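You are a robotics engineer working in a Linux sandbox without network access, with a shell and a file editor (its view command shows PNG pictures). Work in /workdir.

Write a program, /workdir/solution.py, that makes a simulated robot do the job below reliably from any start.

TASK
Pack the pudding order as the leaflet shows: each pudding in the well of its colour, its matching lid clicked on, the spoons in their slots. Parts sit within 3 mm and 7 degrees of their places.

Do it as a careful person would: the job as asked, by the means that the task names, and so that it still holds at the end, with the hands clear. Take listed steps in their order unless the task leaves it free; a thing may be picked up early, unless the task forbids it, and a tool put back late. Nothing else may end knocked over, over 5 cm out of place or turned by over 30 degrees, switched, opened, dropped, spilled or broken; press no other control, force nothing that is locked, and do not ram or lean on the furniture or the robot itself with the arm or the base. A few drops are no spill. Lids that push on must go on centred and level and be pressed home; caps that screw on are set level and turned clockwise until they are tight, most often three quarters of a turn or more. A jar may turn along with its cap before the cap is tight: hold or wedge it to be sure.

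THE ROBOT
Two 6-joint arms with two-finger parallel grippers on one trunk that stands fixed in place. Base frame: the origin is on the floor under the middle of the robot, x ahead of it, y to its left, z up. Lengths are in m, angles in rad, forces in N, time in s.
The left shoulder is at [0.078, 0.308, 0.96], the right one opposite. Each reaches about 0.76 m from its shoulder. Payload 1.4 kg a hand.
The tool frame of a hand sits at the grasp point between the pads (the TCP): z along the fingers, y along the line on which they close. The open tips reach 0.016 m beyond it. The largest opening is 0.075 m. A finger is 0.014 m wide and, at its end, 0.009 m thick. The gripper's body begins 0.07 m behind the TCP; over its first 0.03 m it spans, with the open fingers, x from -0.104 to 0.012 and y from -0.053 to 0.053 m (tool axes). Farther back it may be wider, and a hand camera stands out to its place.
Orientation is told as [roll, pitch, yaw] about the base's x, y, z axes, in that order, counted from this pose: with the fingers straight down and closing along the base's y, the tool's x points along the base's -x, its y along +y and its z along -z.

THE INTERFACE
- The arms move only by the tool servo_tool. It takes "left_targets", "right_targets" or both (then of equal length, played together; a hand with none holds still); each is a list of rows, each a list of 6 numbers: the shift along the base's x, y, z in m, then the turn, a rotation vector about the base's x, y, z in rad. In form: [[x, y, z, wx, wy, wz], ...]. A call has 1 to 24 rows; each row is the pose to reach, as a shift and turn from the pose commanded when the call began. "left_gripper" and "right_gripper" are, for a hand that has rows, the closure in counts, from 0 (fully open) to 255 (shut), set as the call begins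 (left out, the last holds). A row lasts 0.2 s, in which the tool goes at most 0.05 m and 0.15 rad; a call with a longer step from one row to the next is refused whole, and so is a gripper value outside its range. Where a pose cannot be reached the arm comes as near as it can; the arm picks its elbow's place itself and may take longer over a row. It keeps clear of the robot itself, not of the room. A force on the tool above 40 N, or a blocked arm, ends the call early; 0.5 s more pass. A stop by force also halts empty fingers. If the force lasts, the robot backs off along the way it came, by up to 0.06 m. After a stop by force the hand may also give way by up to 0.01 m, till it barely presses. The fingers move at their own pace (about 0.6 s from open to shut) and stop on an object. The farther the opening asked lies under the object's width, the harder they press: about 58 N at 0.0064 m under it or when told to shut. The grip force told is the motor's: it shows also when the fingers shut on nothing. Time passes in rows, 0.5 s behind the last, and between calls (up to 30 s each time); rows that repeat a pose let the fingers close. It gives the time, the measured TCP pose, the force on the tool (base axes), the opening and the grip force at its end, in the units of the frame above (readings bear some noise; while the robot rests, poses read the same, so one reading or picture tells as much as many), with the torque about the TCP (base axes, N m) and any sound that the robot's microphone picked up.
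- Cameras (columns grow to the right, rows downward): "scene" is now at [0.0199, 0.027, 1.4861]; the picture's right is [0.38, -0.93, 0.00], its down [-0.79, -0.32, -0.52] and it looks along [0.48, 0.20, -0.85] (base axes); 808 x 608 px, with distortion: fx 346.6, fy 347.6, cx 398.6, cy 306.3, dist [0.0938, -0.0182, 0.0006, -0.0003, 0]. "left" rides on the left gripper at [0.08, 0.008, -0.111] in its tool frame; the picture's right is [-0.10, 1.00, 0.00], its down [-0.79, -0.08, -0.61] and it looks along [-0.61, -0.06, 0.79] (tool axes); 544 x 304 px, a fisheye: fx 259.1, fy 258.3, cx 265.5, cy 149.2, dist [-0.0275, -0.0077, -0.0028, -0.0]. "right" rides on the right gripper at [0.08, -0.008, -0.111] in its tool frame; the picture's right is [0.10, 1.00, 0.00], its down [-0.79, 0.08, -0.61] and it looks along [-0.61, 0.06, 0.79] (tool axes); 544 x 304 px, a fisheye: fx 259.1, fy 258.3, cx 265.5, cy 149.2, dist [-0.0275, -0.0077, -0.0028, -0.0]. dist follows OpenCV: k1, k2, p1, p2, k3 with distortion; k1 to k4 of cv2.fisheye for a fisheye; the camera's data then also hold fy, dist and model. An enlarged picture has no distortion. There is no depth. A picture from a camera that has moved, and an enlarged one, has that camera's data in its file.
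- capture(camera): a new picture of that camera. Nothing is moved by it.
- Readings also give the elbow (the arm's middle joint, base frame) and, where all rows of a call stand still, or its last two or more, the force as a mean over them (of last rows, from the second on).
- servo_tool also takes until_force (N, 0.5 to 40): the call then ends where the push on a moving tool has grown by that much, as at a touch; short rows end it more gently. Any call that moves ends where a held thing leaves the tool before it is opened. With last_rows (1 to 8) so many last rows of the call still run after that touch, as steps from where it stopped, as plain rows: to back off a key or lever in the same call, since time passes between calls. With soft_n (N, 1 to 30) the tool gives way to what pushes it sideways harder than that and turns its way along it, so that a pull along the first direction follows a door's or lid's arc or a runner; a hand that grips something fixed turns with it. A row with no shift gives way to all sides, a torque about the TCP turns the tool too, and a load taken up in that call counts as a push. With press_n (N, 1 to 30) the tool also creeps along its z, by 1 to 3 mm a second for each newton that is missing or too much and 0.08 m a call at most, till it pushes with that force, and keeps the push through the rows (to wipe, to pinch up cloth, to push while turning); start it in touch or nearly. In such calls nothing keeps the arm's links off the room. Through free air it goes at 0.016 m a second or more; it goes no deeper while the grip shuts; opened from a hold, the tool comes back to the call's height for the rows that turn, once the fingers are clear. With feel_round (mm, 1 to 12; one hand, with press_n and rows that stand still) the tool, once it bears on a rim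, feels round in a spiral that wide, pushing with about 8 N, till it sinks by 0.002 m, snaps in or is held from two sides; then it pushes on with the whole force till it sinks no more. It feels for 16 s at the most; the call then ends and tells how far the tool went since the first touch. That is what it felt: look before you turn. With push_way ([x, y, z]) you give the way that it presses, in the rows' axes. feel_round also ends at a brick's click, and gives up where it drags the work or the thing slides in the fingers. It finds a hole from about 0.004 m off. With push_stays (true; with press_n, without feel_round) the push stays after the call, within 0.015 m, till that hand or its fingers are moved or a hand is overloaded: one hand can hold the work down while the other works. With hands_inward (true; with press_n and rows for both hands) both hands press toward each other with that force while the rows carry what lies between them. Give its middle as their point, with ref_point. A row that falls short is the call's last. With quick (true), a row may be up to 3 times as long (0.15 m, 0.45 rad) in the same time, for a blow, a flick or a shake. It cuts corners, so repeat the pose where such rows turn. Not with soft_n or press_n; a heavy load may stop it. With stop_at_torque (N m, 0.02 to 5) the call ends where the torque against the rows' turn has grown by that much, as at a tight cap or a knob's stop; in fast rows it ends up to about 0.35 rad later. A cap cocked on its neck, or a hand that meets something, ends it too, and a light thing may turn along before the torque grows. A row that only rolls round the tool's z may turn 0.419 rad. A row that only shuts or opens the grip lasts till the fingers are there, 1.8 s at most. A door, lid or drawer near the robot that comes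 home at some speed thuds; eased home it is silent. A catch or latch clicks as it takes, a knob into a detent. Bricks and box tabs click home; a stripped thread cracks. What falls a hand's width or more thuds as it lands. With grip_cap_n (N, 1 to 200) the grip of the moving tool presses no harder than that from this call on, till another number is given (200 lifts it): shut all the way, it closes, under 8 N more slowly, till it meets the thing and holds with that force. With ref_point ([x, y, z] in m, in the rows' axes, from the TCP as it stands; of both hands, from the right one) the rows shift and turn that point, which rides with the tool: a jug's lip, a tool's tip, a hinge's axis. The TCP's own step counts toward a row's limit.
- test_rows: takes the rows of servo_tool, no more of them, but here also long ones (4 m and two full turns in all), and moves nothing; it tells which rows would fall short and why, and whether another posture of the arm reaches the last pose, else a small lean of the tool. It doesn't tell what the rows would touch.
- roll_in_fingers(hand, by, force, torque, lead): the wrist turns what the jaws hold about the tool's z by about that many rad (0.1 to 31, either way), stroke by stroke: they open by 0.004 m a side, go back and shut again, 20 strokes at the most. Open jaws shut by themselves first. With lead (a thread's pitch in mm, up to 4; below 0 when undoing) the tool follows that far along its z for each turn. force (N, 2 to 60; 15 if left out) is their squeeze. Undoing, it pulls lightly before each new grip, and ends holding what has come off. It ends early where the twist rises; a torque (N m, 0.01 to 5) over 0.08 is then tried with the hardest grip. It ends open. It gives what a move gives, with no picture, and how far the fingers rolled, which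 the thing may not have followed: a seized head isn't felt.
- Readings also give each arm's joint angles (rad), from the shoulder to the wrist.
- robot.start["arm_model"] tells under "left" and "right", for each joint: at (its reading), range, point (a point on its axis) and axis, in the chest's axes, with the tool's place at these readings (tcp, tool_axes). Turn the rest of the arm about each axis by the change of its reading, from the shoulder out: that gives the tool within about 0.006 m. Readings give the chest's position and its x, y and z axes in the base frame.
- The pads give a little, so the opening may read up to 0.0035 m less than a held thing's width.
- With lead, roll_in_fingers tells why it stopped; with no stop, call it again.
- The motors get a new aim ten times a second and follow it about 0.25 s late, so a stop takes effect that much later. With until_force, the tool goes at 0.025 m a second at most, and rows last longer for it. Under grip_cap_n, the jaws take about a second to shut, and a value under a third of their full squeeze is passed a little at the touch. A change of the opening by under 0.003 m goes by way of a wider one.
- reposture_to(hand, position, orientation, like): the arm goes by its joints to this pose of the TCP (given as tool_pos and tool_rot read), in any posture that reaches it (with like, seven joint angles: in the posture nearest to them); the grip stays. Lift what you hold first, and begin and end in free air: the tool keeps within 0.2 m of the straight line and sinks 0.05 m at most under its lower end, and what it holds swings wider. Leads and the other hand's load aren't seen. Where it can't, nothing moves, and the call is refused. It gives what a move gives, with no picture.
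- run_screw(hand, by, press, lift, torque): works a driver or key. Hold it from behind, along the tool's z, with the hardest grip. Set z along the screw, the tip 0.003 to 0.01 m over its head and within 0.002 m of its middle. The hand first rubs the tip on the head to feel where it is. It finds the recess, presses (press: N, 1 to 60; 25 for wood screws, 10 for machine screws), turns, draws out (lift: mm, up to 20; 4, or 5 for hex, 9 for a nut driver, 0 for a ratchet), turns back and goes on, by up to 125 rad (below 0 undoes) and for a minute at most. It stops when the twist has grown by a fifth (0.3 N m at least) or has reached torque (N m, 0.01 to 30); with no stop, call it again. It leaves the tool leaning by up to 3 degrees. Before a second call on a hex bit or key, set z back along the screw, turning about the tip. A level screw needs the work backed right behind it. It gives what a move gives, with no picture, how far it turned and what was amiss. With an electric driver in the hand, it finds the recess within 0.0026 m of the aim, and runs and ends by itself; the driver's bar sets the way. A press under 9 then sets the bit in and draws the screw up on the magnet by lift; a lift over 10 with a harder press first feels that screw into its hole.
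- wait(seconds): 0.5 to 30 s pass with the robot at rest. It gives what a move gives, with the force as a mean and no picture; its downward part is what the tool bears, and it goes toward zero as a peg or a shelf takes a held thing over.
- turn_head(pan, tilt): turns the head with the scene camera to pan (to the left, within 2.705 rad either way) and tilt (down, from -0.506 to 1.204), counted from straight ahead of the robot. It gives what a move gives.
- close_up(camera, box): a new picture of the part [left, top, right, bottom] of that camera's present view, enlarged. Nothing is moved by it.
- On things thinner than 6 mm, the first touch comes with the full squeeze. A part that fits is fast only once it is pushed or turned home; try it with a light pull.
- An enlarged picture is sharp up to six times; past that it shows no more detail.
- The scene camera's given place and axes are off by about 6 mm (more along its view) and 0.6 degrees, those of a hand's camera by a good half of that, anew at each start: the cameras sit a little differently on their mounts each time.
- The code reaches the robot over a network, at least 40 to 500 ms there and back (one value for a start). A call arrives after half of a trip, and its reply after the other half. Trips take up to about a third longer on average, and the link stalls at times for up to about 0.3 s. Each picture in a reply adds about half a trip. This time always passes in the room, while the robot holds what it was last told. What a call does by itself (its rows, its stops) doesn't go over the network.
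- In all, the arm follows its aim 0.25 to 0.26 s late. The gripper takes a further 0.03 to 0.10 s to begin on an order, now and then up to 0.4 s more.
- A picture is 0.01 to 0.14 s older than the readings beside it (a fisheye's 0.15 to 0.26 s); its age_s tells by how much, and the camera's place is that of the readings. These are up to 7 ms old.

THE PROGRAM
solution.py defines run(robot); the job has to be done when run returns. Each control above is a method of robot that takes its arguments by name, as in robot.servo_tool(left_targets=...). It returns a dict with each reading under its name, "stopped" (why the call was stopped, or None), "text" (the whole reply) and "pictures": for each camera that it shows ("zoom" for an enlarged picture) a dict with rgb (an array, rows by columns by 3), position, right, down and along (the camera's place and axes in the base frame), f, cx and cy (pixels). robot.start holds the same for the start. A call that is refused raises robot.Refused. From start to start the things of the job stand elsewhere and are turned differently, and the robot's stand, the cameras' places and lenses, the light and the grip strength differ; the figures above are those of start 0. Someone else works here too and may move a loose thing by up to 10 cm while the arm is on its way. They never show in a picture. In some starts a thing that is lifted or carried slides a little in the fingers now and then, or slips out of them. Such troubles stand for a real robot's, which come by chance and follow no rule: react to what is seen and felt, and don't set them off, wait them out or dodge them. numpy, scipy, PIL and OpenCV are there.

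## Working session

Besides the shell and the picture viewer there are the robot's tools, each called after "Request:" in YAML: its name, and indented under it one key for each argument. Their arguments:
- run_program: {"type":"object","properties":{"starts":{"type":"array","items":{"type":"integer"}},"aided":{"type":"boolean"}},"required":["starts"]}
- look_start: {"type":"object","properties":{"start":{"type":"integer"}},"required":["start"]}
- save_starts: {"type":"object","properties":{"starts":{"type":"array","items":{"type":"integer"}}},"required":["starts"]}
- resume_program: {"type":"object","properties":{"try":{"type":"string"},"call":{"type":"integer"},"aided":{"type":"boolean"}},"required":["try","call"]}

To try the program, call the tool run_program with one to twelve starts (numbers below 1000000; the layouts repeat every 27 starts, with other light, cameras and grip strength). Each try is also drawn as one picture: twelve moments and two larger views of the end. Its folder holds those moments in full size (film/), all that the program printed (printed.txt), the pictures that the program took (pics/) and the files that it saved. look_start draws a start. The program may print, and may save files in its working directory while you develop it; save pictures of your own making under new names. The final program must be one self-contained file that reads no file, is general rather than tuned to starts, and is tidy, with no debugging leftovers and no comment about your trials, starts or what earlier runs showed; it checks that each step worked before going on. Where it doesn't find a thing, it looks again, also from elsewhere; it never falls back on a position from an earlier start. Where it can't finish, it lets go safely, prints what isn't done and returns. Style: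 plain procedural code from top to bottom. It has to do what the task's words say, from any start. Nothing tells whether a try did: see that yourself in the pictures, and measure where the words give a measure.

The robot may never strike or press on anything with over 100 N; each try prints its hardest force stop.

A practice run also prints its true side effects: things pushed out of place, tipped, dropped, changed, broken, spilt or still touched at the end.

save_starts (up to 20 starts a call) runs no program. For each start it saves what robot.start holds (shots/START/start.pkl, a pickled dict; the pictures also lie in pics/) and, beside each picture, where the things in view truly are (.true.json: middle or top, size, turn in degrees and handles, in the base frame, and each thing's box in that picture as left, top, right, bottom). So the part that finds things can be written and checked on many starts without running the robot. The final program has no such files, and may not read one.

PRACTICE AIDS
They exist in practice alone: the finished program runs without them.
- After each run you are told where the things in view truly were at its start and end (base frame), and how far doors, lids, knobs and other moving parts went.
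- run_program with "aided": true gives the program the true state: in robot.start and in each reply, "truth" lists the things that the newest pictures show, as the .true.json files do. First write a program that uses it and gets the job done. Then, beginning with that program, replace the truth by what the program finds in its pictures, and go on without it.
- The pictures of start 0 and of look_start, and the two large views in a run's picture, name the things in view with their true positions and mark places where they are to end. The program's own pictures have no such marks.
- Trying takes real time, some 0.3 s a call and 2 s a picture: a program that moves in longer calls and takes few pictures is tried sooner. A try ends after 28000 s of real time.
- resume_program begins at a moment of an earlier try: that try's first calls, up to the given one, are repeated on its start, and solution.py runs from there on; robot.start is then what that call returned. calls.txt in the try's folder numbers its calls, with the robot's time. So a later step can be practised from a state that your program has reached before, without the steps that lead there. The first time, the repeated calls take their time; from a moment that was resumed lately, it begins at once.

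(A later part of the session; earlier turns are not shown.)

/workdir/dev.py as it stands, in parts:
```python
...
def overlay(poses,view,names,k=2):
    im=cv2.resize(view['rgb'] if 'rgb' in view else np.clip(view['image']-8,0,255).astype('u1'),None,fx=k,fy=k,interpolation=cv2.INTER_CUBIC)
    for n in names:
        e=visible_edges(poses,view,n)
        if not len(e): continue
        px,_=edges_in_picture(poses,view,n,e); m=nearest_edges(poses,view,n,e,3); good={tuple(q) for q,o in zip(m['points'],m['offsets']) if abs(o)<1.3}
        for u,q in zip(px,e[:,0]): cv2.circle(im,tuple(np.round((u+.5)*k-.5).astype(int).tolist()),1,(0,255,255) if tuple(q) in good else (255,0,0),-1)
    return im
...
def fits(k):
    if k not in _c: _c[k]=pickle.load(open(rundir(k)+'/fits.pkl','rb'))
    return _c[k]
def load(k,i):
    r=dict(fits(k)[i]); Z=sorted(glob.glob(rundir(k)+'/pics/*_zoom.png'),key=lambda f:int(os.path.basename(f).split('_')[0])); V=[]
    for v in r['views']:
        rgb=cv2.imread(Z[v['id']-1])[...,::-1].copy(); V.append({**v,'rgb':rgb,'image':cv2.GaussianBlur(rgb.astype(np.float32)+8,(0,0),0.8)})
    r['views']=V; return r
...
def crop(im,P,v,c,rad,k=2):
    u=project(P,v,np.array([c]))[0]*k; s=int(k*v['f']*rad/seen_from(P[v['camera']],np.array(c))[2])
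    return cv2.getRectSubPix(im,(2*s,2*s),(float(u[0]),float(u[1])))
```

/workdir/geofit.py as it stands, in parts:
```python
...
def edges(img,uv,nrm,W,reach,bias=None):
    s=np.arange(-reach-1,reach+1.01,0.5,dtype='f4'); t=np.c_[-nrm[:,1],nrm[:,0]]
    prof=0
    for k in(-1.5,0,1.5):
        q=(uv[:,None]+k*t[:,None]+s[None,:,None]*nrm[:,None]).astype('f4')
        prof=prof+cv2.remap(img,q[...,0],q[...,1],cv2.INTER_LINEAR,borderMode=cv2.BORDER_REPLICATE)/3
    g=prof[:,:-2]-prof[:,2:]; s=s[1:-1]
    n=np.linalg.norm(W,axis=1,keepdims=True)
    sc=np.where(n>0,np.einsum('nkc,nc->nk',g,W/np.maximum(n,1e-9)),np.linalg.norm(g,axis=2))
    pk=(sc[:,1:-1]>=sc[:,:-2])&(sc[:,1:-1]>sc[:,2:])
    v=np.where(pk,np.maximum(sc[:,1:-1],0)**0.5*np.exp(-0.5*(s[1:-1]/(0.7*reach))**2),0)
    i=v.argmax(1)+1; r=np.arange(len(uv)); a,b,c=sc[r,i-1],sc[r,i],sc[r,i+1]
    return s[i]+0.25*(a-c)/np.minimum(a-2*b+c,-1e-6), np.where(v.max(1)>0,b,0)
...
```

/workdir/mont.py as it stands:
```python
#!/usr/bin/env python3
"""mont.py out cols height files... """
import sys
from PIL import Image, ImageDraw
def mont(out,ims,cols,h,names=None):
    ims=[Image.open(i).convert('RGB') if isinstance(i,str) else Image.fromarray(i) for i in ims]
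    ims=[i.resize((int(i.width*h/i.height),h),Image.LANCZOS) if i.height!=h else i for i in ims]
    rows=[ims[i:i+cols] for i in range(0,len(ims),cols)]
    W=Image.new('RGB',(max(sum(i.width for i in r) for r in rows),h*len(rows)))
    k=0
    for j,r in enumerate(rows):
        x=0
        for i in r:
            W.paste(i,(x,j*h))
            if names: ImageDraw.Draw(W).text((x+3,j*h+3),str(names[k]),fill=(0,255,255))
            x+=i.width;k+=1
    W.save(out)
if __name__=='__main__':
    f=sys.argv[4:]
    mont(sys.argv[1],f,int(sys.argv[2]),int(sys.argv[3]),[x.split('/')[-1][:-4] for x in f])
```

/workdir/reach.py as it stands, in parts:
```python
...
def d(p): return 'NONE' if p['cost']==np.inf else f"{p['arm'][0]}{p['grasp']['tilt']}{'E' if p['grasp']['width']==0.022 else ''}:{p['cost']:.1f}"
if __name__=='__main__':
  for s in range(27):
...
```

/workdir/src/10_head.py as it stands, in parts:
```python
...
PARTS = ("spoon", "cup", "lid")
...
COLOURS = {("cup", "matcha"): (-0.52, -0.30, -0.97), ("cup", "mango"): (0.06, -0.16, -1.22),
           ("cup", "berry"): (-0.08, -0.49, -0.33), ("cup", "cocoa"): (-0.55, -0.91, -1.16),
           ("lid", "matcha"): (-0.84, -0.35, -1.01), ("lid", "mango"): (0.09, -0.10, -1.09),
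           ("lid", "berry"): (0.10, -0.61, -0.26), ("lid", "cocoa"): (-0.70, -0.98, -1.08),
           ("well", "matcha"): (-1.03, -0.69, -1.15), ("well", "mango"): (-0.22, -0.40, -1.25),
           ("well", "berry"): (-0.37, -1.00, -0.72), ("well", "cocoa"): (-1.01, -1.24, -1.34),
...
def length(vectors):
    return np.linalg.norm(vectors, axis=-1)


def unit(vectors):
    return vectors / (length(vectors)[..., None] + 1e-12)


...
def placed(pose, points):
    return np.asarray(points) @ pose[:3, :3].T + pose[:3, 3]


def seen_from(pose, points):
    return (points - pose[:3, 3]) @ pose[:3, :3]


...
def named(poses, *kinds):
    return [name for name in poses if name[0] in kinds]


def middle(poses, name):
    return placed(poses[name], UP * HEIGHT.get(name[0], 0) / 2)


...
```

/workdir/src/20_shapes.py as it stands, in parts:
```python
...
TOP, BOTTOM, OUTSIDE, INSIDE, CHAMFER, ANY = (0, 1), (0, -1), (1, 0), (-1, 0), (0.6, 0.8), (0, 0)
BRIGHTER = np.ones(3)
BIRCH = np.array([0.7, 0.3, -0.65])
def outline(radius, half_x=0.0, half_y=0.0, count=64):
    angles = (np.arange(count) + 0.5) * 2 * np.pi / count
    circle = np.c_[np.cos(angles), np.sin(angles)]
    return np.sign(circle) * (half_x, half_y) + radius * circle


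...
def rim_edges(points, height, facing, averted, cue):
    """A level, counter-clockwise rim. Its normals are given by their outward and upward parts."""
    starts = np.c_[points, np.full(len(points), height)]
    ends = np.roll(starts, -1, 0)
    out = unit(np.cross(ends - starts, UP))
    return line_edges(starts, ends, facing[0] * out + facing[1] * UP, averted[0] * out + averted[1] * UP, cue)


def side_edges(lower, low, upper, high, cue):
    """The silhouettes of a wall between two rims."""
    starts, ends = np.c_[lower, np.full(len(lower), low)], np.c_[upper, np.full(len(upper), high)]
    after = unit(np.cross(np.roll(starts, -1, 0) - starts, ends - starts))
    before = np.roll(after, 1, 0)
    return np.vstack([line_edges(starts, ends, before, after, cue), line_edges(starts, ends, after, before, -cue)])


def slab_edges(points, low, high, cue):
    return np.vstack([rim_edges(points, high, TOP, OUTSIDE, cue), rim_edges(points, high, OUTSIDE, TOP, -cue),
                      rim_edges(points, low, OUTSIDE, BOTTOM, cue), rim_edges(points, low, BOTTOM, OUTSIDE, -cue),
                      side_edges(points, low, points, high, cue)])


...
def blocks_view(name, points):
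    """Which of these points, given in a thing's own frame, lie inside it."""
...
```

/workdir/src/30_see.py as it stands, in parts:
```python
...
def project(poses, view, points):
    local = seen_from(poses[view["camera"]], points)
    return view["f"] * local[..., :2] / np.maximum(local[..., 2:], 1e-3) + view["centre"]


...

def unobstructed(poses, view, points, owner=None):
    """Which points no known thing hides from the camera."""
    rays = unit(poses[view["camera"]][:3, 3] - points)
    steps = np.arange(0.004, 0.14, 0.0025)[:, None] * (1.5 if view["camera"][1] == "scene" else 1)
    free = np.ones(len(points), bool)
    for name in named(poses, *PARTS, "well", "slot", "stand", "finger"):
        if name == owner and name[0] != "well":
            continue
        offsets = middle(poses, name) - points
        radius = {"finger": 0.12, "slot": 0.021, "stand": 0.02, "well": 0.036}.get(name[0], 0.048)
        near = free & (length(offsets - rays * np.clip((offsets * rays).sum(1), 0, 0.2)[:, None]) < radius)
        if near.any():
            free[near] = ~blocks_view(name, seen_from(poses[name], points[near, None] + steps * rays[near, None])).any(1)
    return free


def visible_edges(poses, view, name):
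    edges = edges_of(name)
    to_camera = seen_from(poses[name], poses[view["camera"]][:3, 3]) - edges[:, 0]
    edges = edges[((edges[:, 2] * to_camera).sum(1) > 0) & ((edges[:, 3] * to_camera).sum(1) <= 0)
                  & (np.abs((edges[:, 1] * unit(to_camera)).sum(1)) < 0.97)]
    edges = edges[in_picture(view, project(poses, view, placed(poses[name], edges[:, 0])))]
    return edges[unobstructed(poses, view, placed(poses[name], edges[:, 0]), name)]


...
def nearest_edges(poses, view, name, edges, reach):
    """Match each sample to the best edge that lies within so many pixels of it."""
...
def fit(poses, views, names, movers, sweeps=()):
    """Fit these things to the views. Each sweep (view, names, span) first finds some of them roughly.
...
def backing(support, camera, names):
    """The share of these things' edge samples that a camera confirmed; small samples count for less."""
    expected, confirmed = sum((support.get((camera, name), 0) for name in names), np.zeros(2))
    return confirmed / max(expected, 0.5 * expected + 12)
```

View /workdir/tmp/a.png

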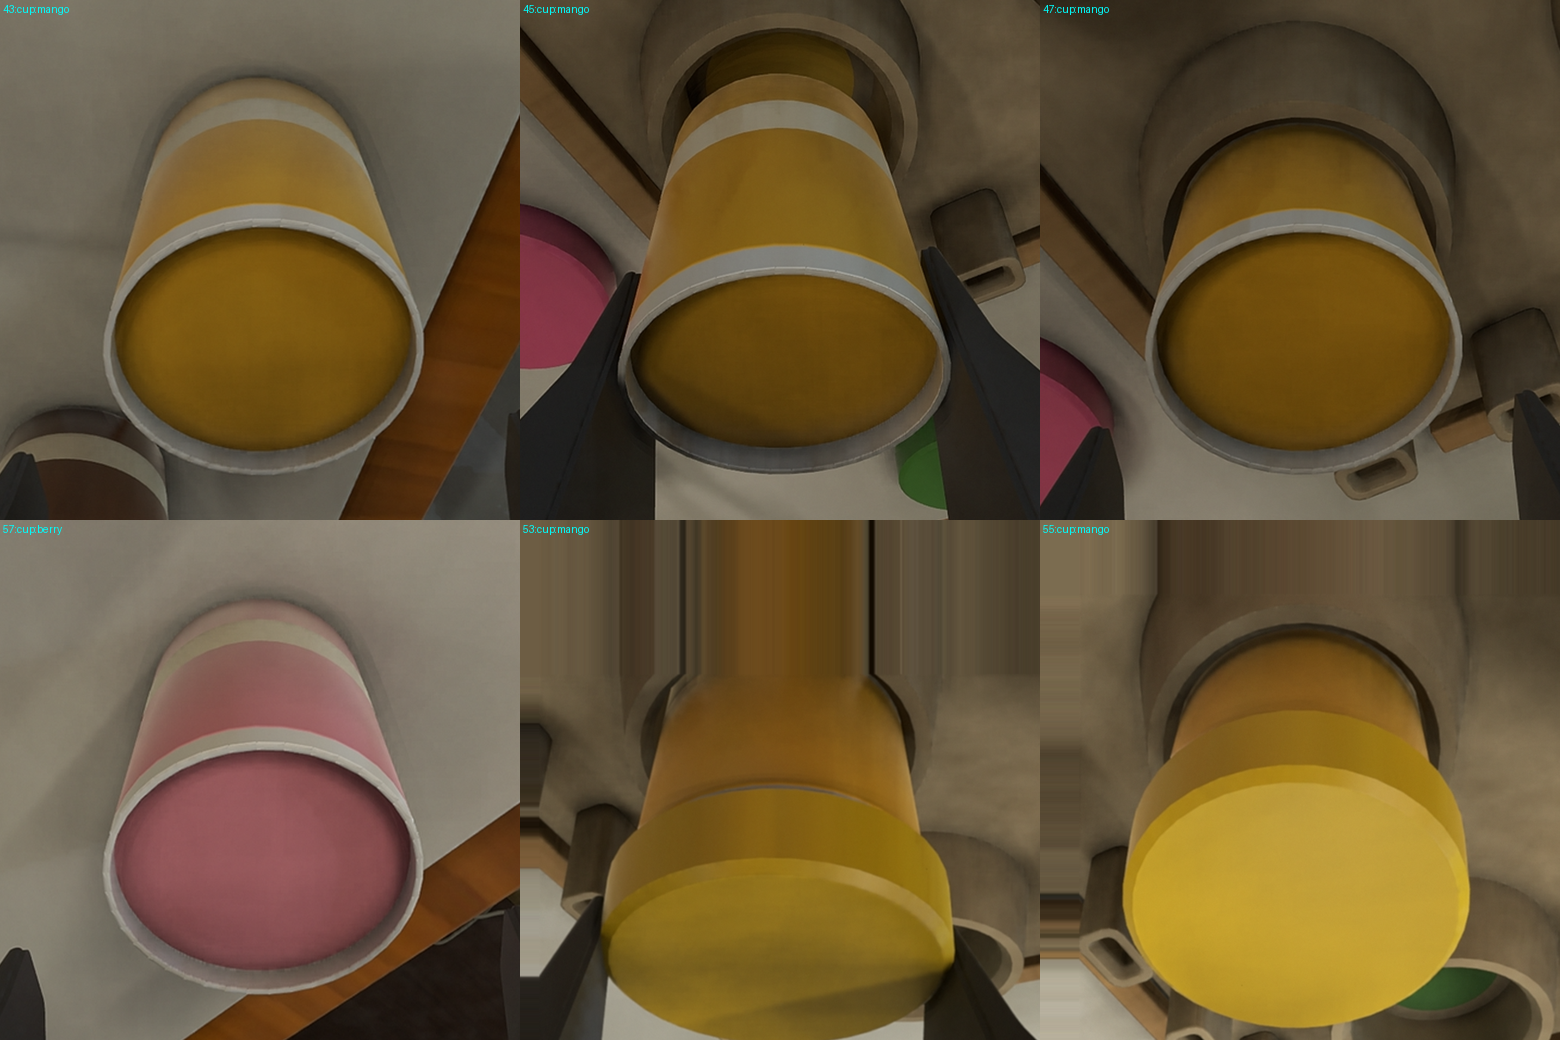

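```bash
cd /workdir; export OMP_NUM_THREADS=1 OPENBLAS_NUM_THREADS=1; python3 - <<'E'
import re
s=open('src/30_see.py').read()
a=s.index('def unobstructed'); b=s.index('def visible_edges')
s=s[:a]+'''def unobstructed(poses, view, points, owner=None):
    """Which points no known thing hides from the camera."""
    rays = poses[view["camera"]][:3, 3] - points
    far, rays = length(rays), unit(rays)
    free = np.ones(len(points), bool)
    for name in named(poses, *PARTS, "well", "slot", "stand", "finger"):
        if name == owner and name[0] != "well":
            continue
        offsets = middle(poses, name) - points
        radius = {"finger": 0.075, "slot": 0.021, "stand": 0.02, "well": 0.036}.get(name[0], 0.048)
        closest = np.clip((offsets * rays).sum(1), 0, far)
        near = free & (length(offsets - rays * closest[:, None]) < radius)
        if near.any():
            steps = np.clip(closest[near, None] + np.arange(-radius, radius, 0.0025), 0.004, far[near, None])
            passed = points[near, None] + steps[..., None] * rays[near, None]
            free[near] = ~blocks_view(name, seen_from(poses[name], passed)).any(1)
    return free


'''+s[b:]
open('src/30_see.py','w').write(s)
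E
cat > bundle.py <<'E'
"""joint fit of model dimensions"""
import dev
from dev import *
def tint_of(name):
    t=np.array(COLOURS.get(name,(0,0,0)),float); return t-0.8*t.mean()
def m_cup(p,tint):
    return np.vstack([rim_edges(outline(p['pud_r']),p['pud_z'],INSIDE,ANY,tint),
      rim_edges(outline(p['in_r']),p['in_z'],TOP,INSIDE,tint),
      rim_edges(outline(p['col_r']),p['col_z'],OUTSIDE,ANY,-tint),
      rim_edges(outline(p['b1_r']),p['b1_z'],OUTSIDE,ANY,tint),
      rim_edges(outline(p['b0_r']),p['b0_z'],OUTSIDE,ANY,-tint),
      rim_edges(outline(p['ft_r']),p['ft_z'],OUTSIDE,BOTTOM,tint),
      rim_edges(outline(p['out_r']),0.06,TOP,OUTSIDE,0*tint),
      side_edges(outline(p['s0_r']),0.022,outline(p['s1_r']),0.052,tint)])
def m_lid(p,tint):
    return np.vstack([rim_edges(outline(p['top_r']), 0.014, TOP, CHAMFER, tint),
      rim_edges(outline(p['sh_r']), p['sh_z'], CHAMFER, OUTSIDE, tint),
      rim_edges(outline(p['sh_r']), p['sh_z'], OUTSIDE, ANY, BRIGHTER),
      rim_edges(outline(p['ft_r']), p['ft_z'], OUTSIDE, BOTTOM, tint),
      side_edges(outline(p['ft_r']), 0.001, outline(p['sh_r']), 0.012, tint)])
def m_well(p,tint):
    return np.vstack([rim_edges(outline(p['o_r']), p['o_z'], TOP, ANY, BRIGHTER),
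      rim_edges(outline(p['i_r']), p['i_z'], (-0.65, 0.76), ANY, -BRIGHTER),
      rim_edges(outline(p['d_r'], count=32), p['d_z'], TOP, ANY, tint)])
def m_slot(p,tint):
    return np.vstack([rim_edges(outline(0.003,p['ox'],p['oy'],8)+(p['cx'],0), p['oz'], TOP, ANY, BRIGHTER),
      rim_edges(outline(0.001,p['ix'],p['iy'],4)+(p['cx'],0), p['iz'], TOP, ANY, -BRIGHTER)])
def m_stand(p,tint): return slab_edges(outline(0.003,p['x'],p['y'],16),p['z0'],p['z1'],-BRIGHTER)
def m_spoon(p,tint):
    bowl = np.linspace(-1.19, np.pi + 1.19, 33)
    shape = np.vstack([np.c_[np.linspace(-p['w'], p['w'], 9), np.full(9,p['z0'])], np.c_[p['a'] * np.cos(bowl), p['c'] + p['b'] * np.sin(bowl)]])
    edges = slab_edges(shape, -p['t'], p['t'], BIRCH); edges[:, :4] = np.roll(edges[:, :4], 1, 2); return edges
PAR={'cup':dict(pud_r=.0256,pud_z=.056,in_r=.0255,in_z=.06,col_r=.0272,col_z=.0565,b1_r=.0238,b1_z=.0196,b0_r=.023,b0_z=.010,ft_r=.022,ft_z=0,out_r=.027,s0_r=.024,s1_r=.0265),
 'lid':dict(top_r=.028,sh_r=.03,sh_z=.0125,ft_r=.03,ft_z=0),'well':dict(o_r=.03,o_z=.0282,i_r=.0245,i_z=.0252,d_r=.0179,d_z=.0045),
 'slot':dict(ox=.00335,oy=.0067,oz=.032,ix=.0026,iy=.00605,iz=.031,cx=0),'stand':dict(x=.0045,y=.00775,z0=0,z1=.028),'spoon':dict(w=.004,z0=0,a=.011,b=.016,c=.079,t=.0015)}
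if os.path.exists('tmp/par.pkl') and 'fresh' not in sys.argv: PAR=pickle.load(open('tmp/par.pkl','rb'))
FIX={('cup','out_r'):.027,('lid','sh_r'):.03,('lid','ft_z'):0,('spoon','z0'):0,('spoon','a'):.011}
MOD={k:globals()['m_'+k] for k in PAR}; old=dev.edges_of; C={}
def eo(name):
    if name[0] not in PAR: return old(name)
    if name not in C: C[name]=MOD[name[0]](PAR[name[0]],tint_of(name))
    return C[name]
dev.edges_of=eo
KEYS=[(k,q) for k in PAR for q in PAR[k]]
def deriv(name):
    e=eo(name); D=np.zeros((len(e),len(KEYS),3))
    if name[0] in PAR:
        for i,(k,q) in enumerate(KEYS):
            if k==name[0]: D[:,i]=(MOD[k]({**PAR[k],q:PAR[k][q]+1e-8},tint_of(name))[:,0]-e[:,0])/1e-8
    return {tuple(p):d for p,d in zip(e[:,0],D)}
if __name__=='__main__':
  L=[(k,i) for k in sys.argv[1].split(',') for i,r in enumerate(fits(k)) if any(v['camera'][1]!='scene' for v in r['views']) and r['names'][0][0]!='finger']
  R=[load(*x) for x in L]
  for r in R: r['cur']=r['out']
  for it in range(int(sys.argv[2])):
    C.clear(); DV={}; N=np.zeros((len(KEYS),)*2); g=np.zeros(len(KEYS)); tot={}
    for r in R:
        views=[v for v in r['views']]
        mv=copy.deepcopy(r['movers'])
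        for m in mv: m['sigma']=m['sigma']*1.0
        P,sup=fit(r['cur'],views,r['names'],mv); r['cur']=P
        for (c,n),v in sup.items():
            if c!='scene': tot[n[0]]=tot.get(n[0],0)+v
        sig=np.concatenate([m['sigma'] for m in mv]); K=len(sig); A=np.zeros((K+len(KEYS),)*2); A[:K,:K]=np.diag(sig**-2.); b=np.zeros(len(A))
        for view in views:
            if view['camera'][1]=='scene': continue
            for n in r['names']:
                e=visible_edges(P,view,n)
                if not len(e): continue
                reach=6 if it<2 else 3.5
                m=nearest_edges(P,view,n,e,reach)
                if not len(m['points']): continue
                if n not in DV: DV[n]=deriv(n)
                pts=placed(P[n],m['points']); loc=seen_from(P[view['camera']],pts); nor=m['normals']; err=((project(P,view,pts)-m['pixels'])*nor).sum(1)
                sl=view['f']/loc[:,2:]*np.c_[nor,-(nor*loc[:,:2]).sum(1)/loc[:,2]]@P[view['camera']][:3,:3].T
                J=np.zeros((len(pts),len(mv),6))
                for j,o in enumerate(mv):
                    s=(n in o['names'])-(view['camera'] in o['names'])
                    if s: ax,og=o['frame'][:3,:3],o['frame'][:3,3]; J[:,j]=s*np.c_[sl@ax,np.cross(pts-og,sl)@ax]
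                D=np.array([DV[n][tuple(p)] for p in m['points']]); J=np.c_[J.reshape(len(pts),K),np.einsum('nkc,nc->nk',D,sl@P[n][:3,:3])]
                w=0.25/(1+(err/(reach/3))**2); A+=J.T@(J*w[:,None]); b-=J.T@(err*w)
        S=np.linalg.solve(A[:K,:K],np.c_[A[:K,K:],b[:K]]); N+=A[K:,K:]-A[K:,:K]@S[:,:-1]; g+=b[K:]-A[K:,:K]@S[:,-1]
    pr=np.array([1e-6 if k in FIX else 0.0005 for k in KEYS])
    cur=np.array([PAR[k][q] for k,q in KEYS]); tgt=np.array([FIX.get(k,c) for k,c in zip(KEYS,cur)])
    H=N+np.diag(pr**-2.); d=np.linalg.solve(H,g+(tgt-cur)/pr**2); sd=np.sqrt(np.diag(np.linalg.inv(H)))
    for (k,q),x in zip(KEYS,d): PAR[k][q]+=float(x)
    print(it,{k:round(v[1]/v[0],2) for k,v in tot.items() if v[0]},flush=True)
  for k in PAR: print(k,' '.join(f"{q}={PAR[k][q]*1000:.2f}({sd[KEYS.index((k,q))]*1000:.2f})" for q in PAR[k]))
  pickle.dump(PAR,open('tmp/par.pkl','wb'))
E
time python3 bundle.py 8,9.0,9.7 7 fresh
```

```text
0 {'plate': np.float64(0.98), 'well': np.float64(0.93), 'slot': np.float64(0.66), 'stand': np.float64(0.87), 'spoon': np.float64(0.79), 'cup': np.float64(0.66), 'lid': np.float64(0.91)}
1 {'plate': np.float64(0.98), 'well': np.float64(0.93), 'slot': np.float64(0.77), 'stand': np.float64(0.89), 'spoon': np.float64(0.84), 'cup': np.float64(0.81), 'lid': np.float64(0.91)}
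2 {'plate': np.float64(0.97), 'well': np.float64(0.93), 'slot': np.float64(0.84), 'stand': np.float64(0.88), 'spoon': np.float64(0.85), 'cup': np.float64(0.83), 'lid': np.float64(0.91)}
3 {'plate': np.float64(0.97), 'well': np.float64(0.93), 'slot': np.float64(0.85), 'stand': np.float64(0.89), 'spoon': np.float64(0.84), 'cup': np.float64(0.83), 'lid': np.float64(0.91)}
4 {'plate': np.float64(0.97), 'well': np.float64(0.93), 'slot': np.float64(0.84), 'stand': np.float64(0.89), 'spoon': np.float64(0.84), 'cup': np.float64(0.84), 'lid': np.float64(0.91)}
5 {'plate': np.float64(0.97), 'well': np.float64(0.93), 'slot': np.float64(0.84), 'stand': np.float64(0.89), 'spoon': np.float64(0.84), 'cup': np.float64(0.84), 'lid': np.float64(0.91)}
6 {'plate': np.float64(0.97), 'well': np.float64(0.93), 'slot': np.float64(0.85), 'stand': np.float64(0.89), 'spoon': np.float64(0.84), 'cup': np.float64(0.84), 'lid': np.float64(0.91)}
cup pud_r=25.67(0.07) pud_z=54.90(0.10) in_r=25.90(0.07) in_z=60.10(0.13) col_r=26.67(0.07) col_z=54.95(0.13) b1_r=24.00(0.07) b1_z=21.54(0.16) b0_r=23.31(0.08) b0_z=11.57(0.18) ft_r=22.83(0.09) ft_z=1.64(0.21) out_r=27.00(0.00) s0_r=23.58(0.07) s1_r=26.28(0.07)
lid top_r=28.25(0.21) sh_r=30.00(0.00) sh_z=12.49(0.08) ft_r=29.93(0.05) ft_z=-0.00(0.00)
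well o_r=29.97(0.02) o_z=28.56(0.12) i_r=24.56(0.02) i_z=25.57(0.12) d_r=17.93(0.04) d_z=4.62(0.14)
slot ox=3.43(0.02) oy=6.67(0.04) oz=32.09(0.12) ix=3.15(0.03) iy=6.23(0.04) iz=32.39(0.13) cx=-0.14(0.04)
stand x=4.51(0.03) y=7.35(0.09) z0=-0.06(0.26) z1=28.53(0.24)
spoon w=3.69(0.28) z0=0.00(0.00) a=11.00(0.00) b=15.87(0.24) c=78.70(0.30) t=1.36(0.02)
real	2m7.791s
user	2m5.752s
sys	0m0.661s
```

```bash
cd /workdir; export OMP_NUM_THREADS=1 OPENBLAS_NUM_THREADS=1; cat > tmp/v.py <<'E'
import sys; sys.path.insert(0,'.')
from bundle import *
ims=[];nms=[]
for k,i,n,rad in eval(sys.argv[1]):
    r=load(k,i); P,s=fit(r['out'],r['views'],r['names'],copy.deepcopy(r['movers']))
    for v in r['views'][:int(sys.argv[2])]:
        ims.append(crop(overlay(P,v,r['names'],3),P,v,middle(P,n),rad,3)); nms.append(f"{i} {backing(s,v['camera'][1],[n]):.2f}")
mont('tmp/a.png',ims,3,520,nms)
E
python3 tmp/v.py "[('9.0',43,('cup','mango'),.05),('9.0',45,('cup','mango'),.05),('9.0',47,('cup','mango'),.05),('9.0',57,('cup','berry'),.05),('9.7',38,('cup','mango'),.05),('9.0',52,('cup','mango'),.06)]" 1
```

```text
(no output)
```

View /workdir/tmp/a.png

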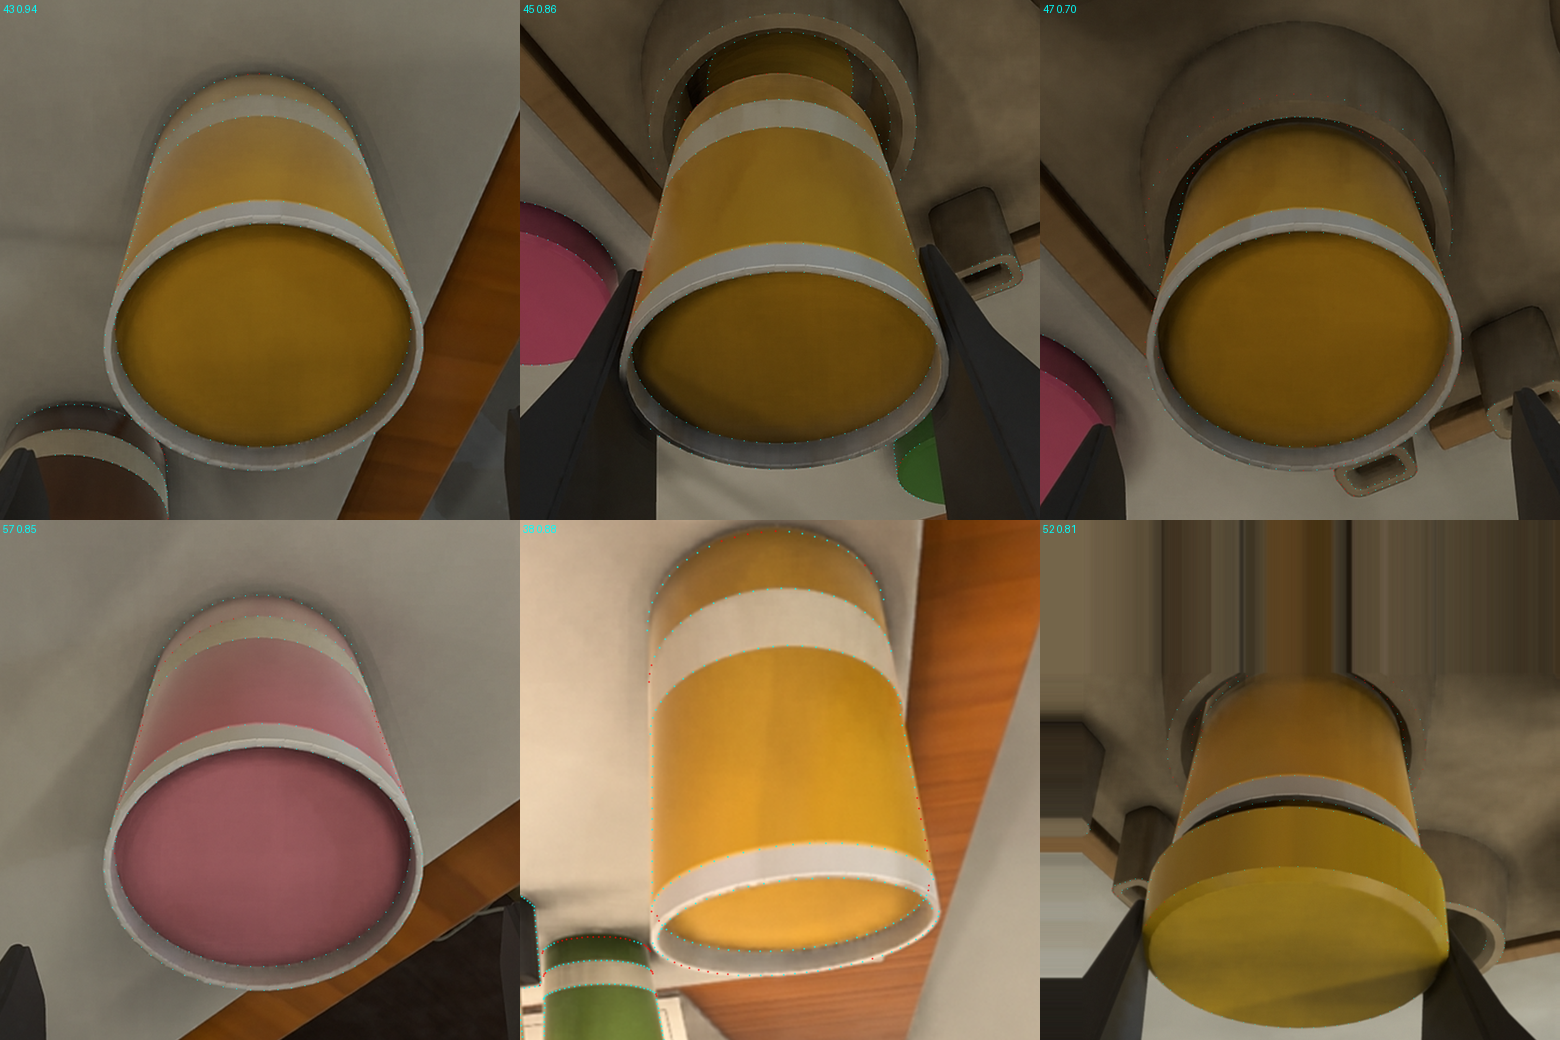

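```bash
cd /workdir; export OMP_NUM_THREADS=1 OPENBLAS_NUM_THREADS=1; python3 tmp/v.py "[('8',45,('spoon',1),.065),('8',59,('spoon',2),.065),('8',66,('spoon',3),.065)]" 2; grep -A200 "PUT spoon:3" runs/008_start0/say.txt | cut -c1-260 | head -20
```

```text
[169 296] PUT spoon:3 l 20 0.003 spin -90.2 cost 0.3 slot:3
[170 298]   servo l 2 cmd [0.2, -0.1, 15.0] [0.0, 0.0, 0.0] miss [1.9, -1.0, 8.3] [-0.8, -1.2, 0.0] F [4.1, -2.4, 0.8] w 1.9 58.5   
[171 300]   servo l 7 cmd [-43.5, 177.6, 2.6] [-0.9, 0.1, 1.4] miss [-0.2, 0.3, -2.7] [0.5, 0.7, -0.1] F [1.9, -1.9, 0.7] w 1.9 57.9   
[172 302]   servo l 2 cmd [0.0, -0.1, -12.3] [-0.5, -0.7, 0.1] miss [0.7, 0.4, 0.8] [0.1, -0.2, -0.1] F [1.0, -0.5, 0.9] w 1.9 57.5   
[174 302] LOOK fit65 l slot:3 ok hand [-0.7, -1.2, 1.0] [0.0, -0.1, -0.0] bias [-4.3, -3.7, 1.6] [1.4, -2.0, 1.6]  target [0.0, 0.0, 0.0] [0.0, 0.0, 0.0] inhand [-1.8, -0.4, 0.2] [0.3, -0.4, 0.0] fix [np.float64(0.95), np.float64(0.89)] l/sp2=0.84 l/limat=0.74
[175 306]   servo l 3 cmd [-0.1, 1.9, -13.7] [0.3, -0.0, 0.3] miss [0.6, -2.8, 3.8] [-0.5, -0.4, -0.3] F [0.2, 0.4, 1.1] w 1.9 57.8   
[176 308]   servo l 2 cmd [-0.5, 2.1, -4.1] [0.3, 0.2, 0.2] miss [-0.8, -0.7, -0.2] [0.0, -0.2, 0.2] F [0.4, -0.9, -0.2] w 1.9 57.8   
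[177 309]   servo l 2 cmd [0.4, 1.0, -1.1] [0.1, 0.2, -0.0] miss [-0.3, 0.6, -2.2] [0.1, 0.4, 0.2] F [-0.2, 0.0, -0.3] w 1.9 58.0   
[178 310]   servo l 2 cmd [0.5, -0.2, 1.3] [0.0, -0.1, -0.1] miss [-0.4, 0.3, -1.2] [-0.1, -0.0, 0.1] F [-0.5, 0.2, -0.6] w 1.9 57.8   
[179 312]   servo l 2 cmd [0.4, -0.2, 1.2] [0.1, -0.0, -0.1] miss [-0.3, -0.1, 0.0] [-0.0, 0.1, 0.0] F [0.2, 0.3, 0.0] w 1.9 57.6   
[180 313]   servo l 2 cmd [0.3, -0.0, 0.4] [0.0, -0.1, -0.1] miss [-0.3, 0.1, -0.3] [-0.0, 0.1, 0.1] F [-0.1, -0.3, -0.1] w 1.9 57.5   
[181 315]   servo l 2 cmd [0.3, -0.1, 0.3] [0.0, -0.1, -0.1] miss [1.0, 0.1, 0.7] [0.1, -0.0, -0.1] F [-1.6, 0.6, -0.1] w 1.9 58.1   
[181 315]  homed [-0.8, -0.2, -0.6] in 6
[183 315] LOOK fit66 l slot:3 ok hand [-0.2, 0.1, 0.0] [0.1, -0.0, -0.1] bias [-4.3, -3.6, 1.6] [1.5, -2.0, 1.5]  target [0.0, 0.0, 0.0] [0.0, 0.0, 0.0] inhand [0.1, 0.0, 0.2] [0.1, -0.1, -0.0] fix [np.float64(0.91), np.float64(0.88)] l/sp2=0.88 l/liman=0.97 l
[183 315] Traceback (most recent call last):
  File "solution.py", line 1261, in _
    try: old(Spy(robot))
         ~~~^^^^^^^^^^^^
  File "solution.py", line 1186, in run
    put(robot, world, plan["name"], plan["put"])
```

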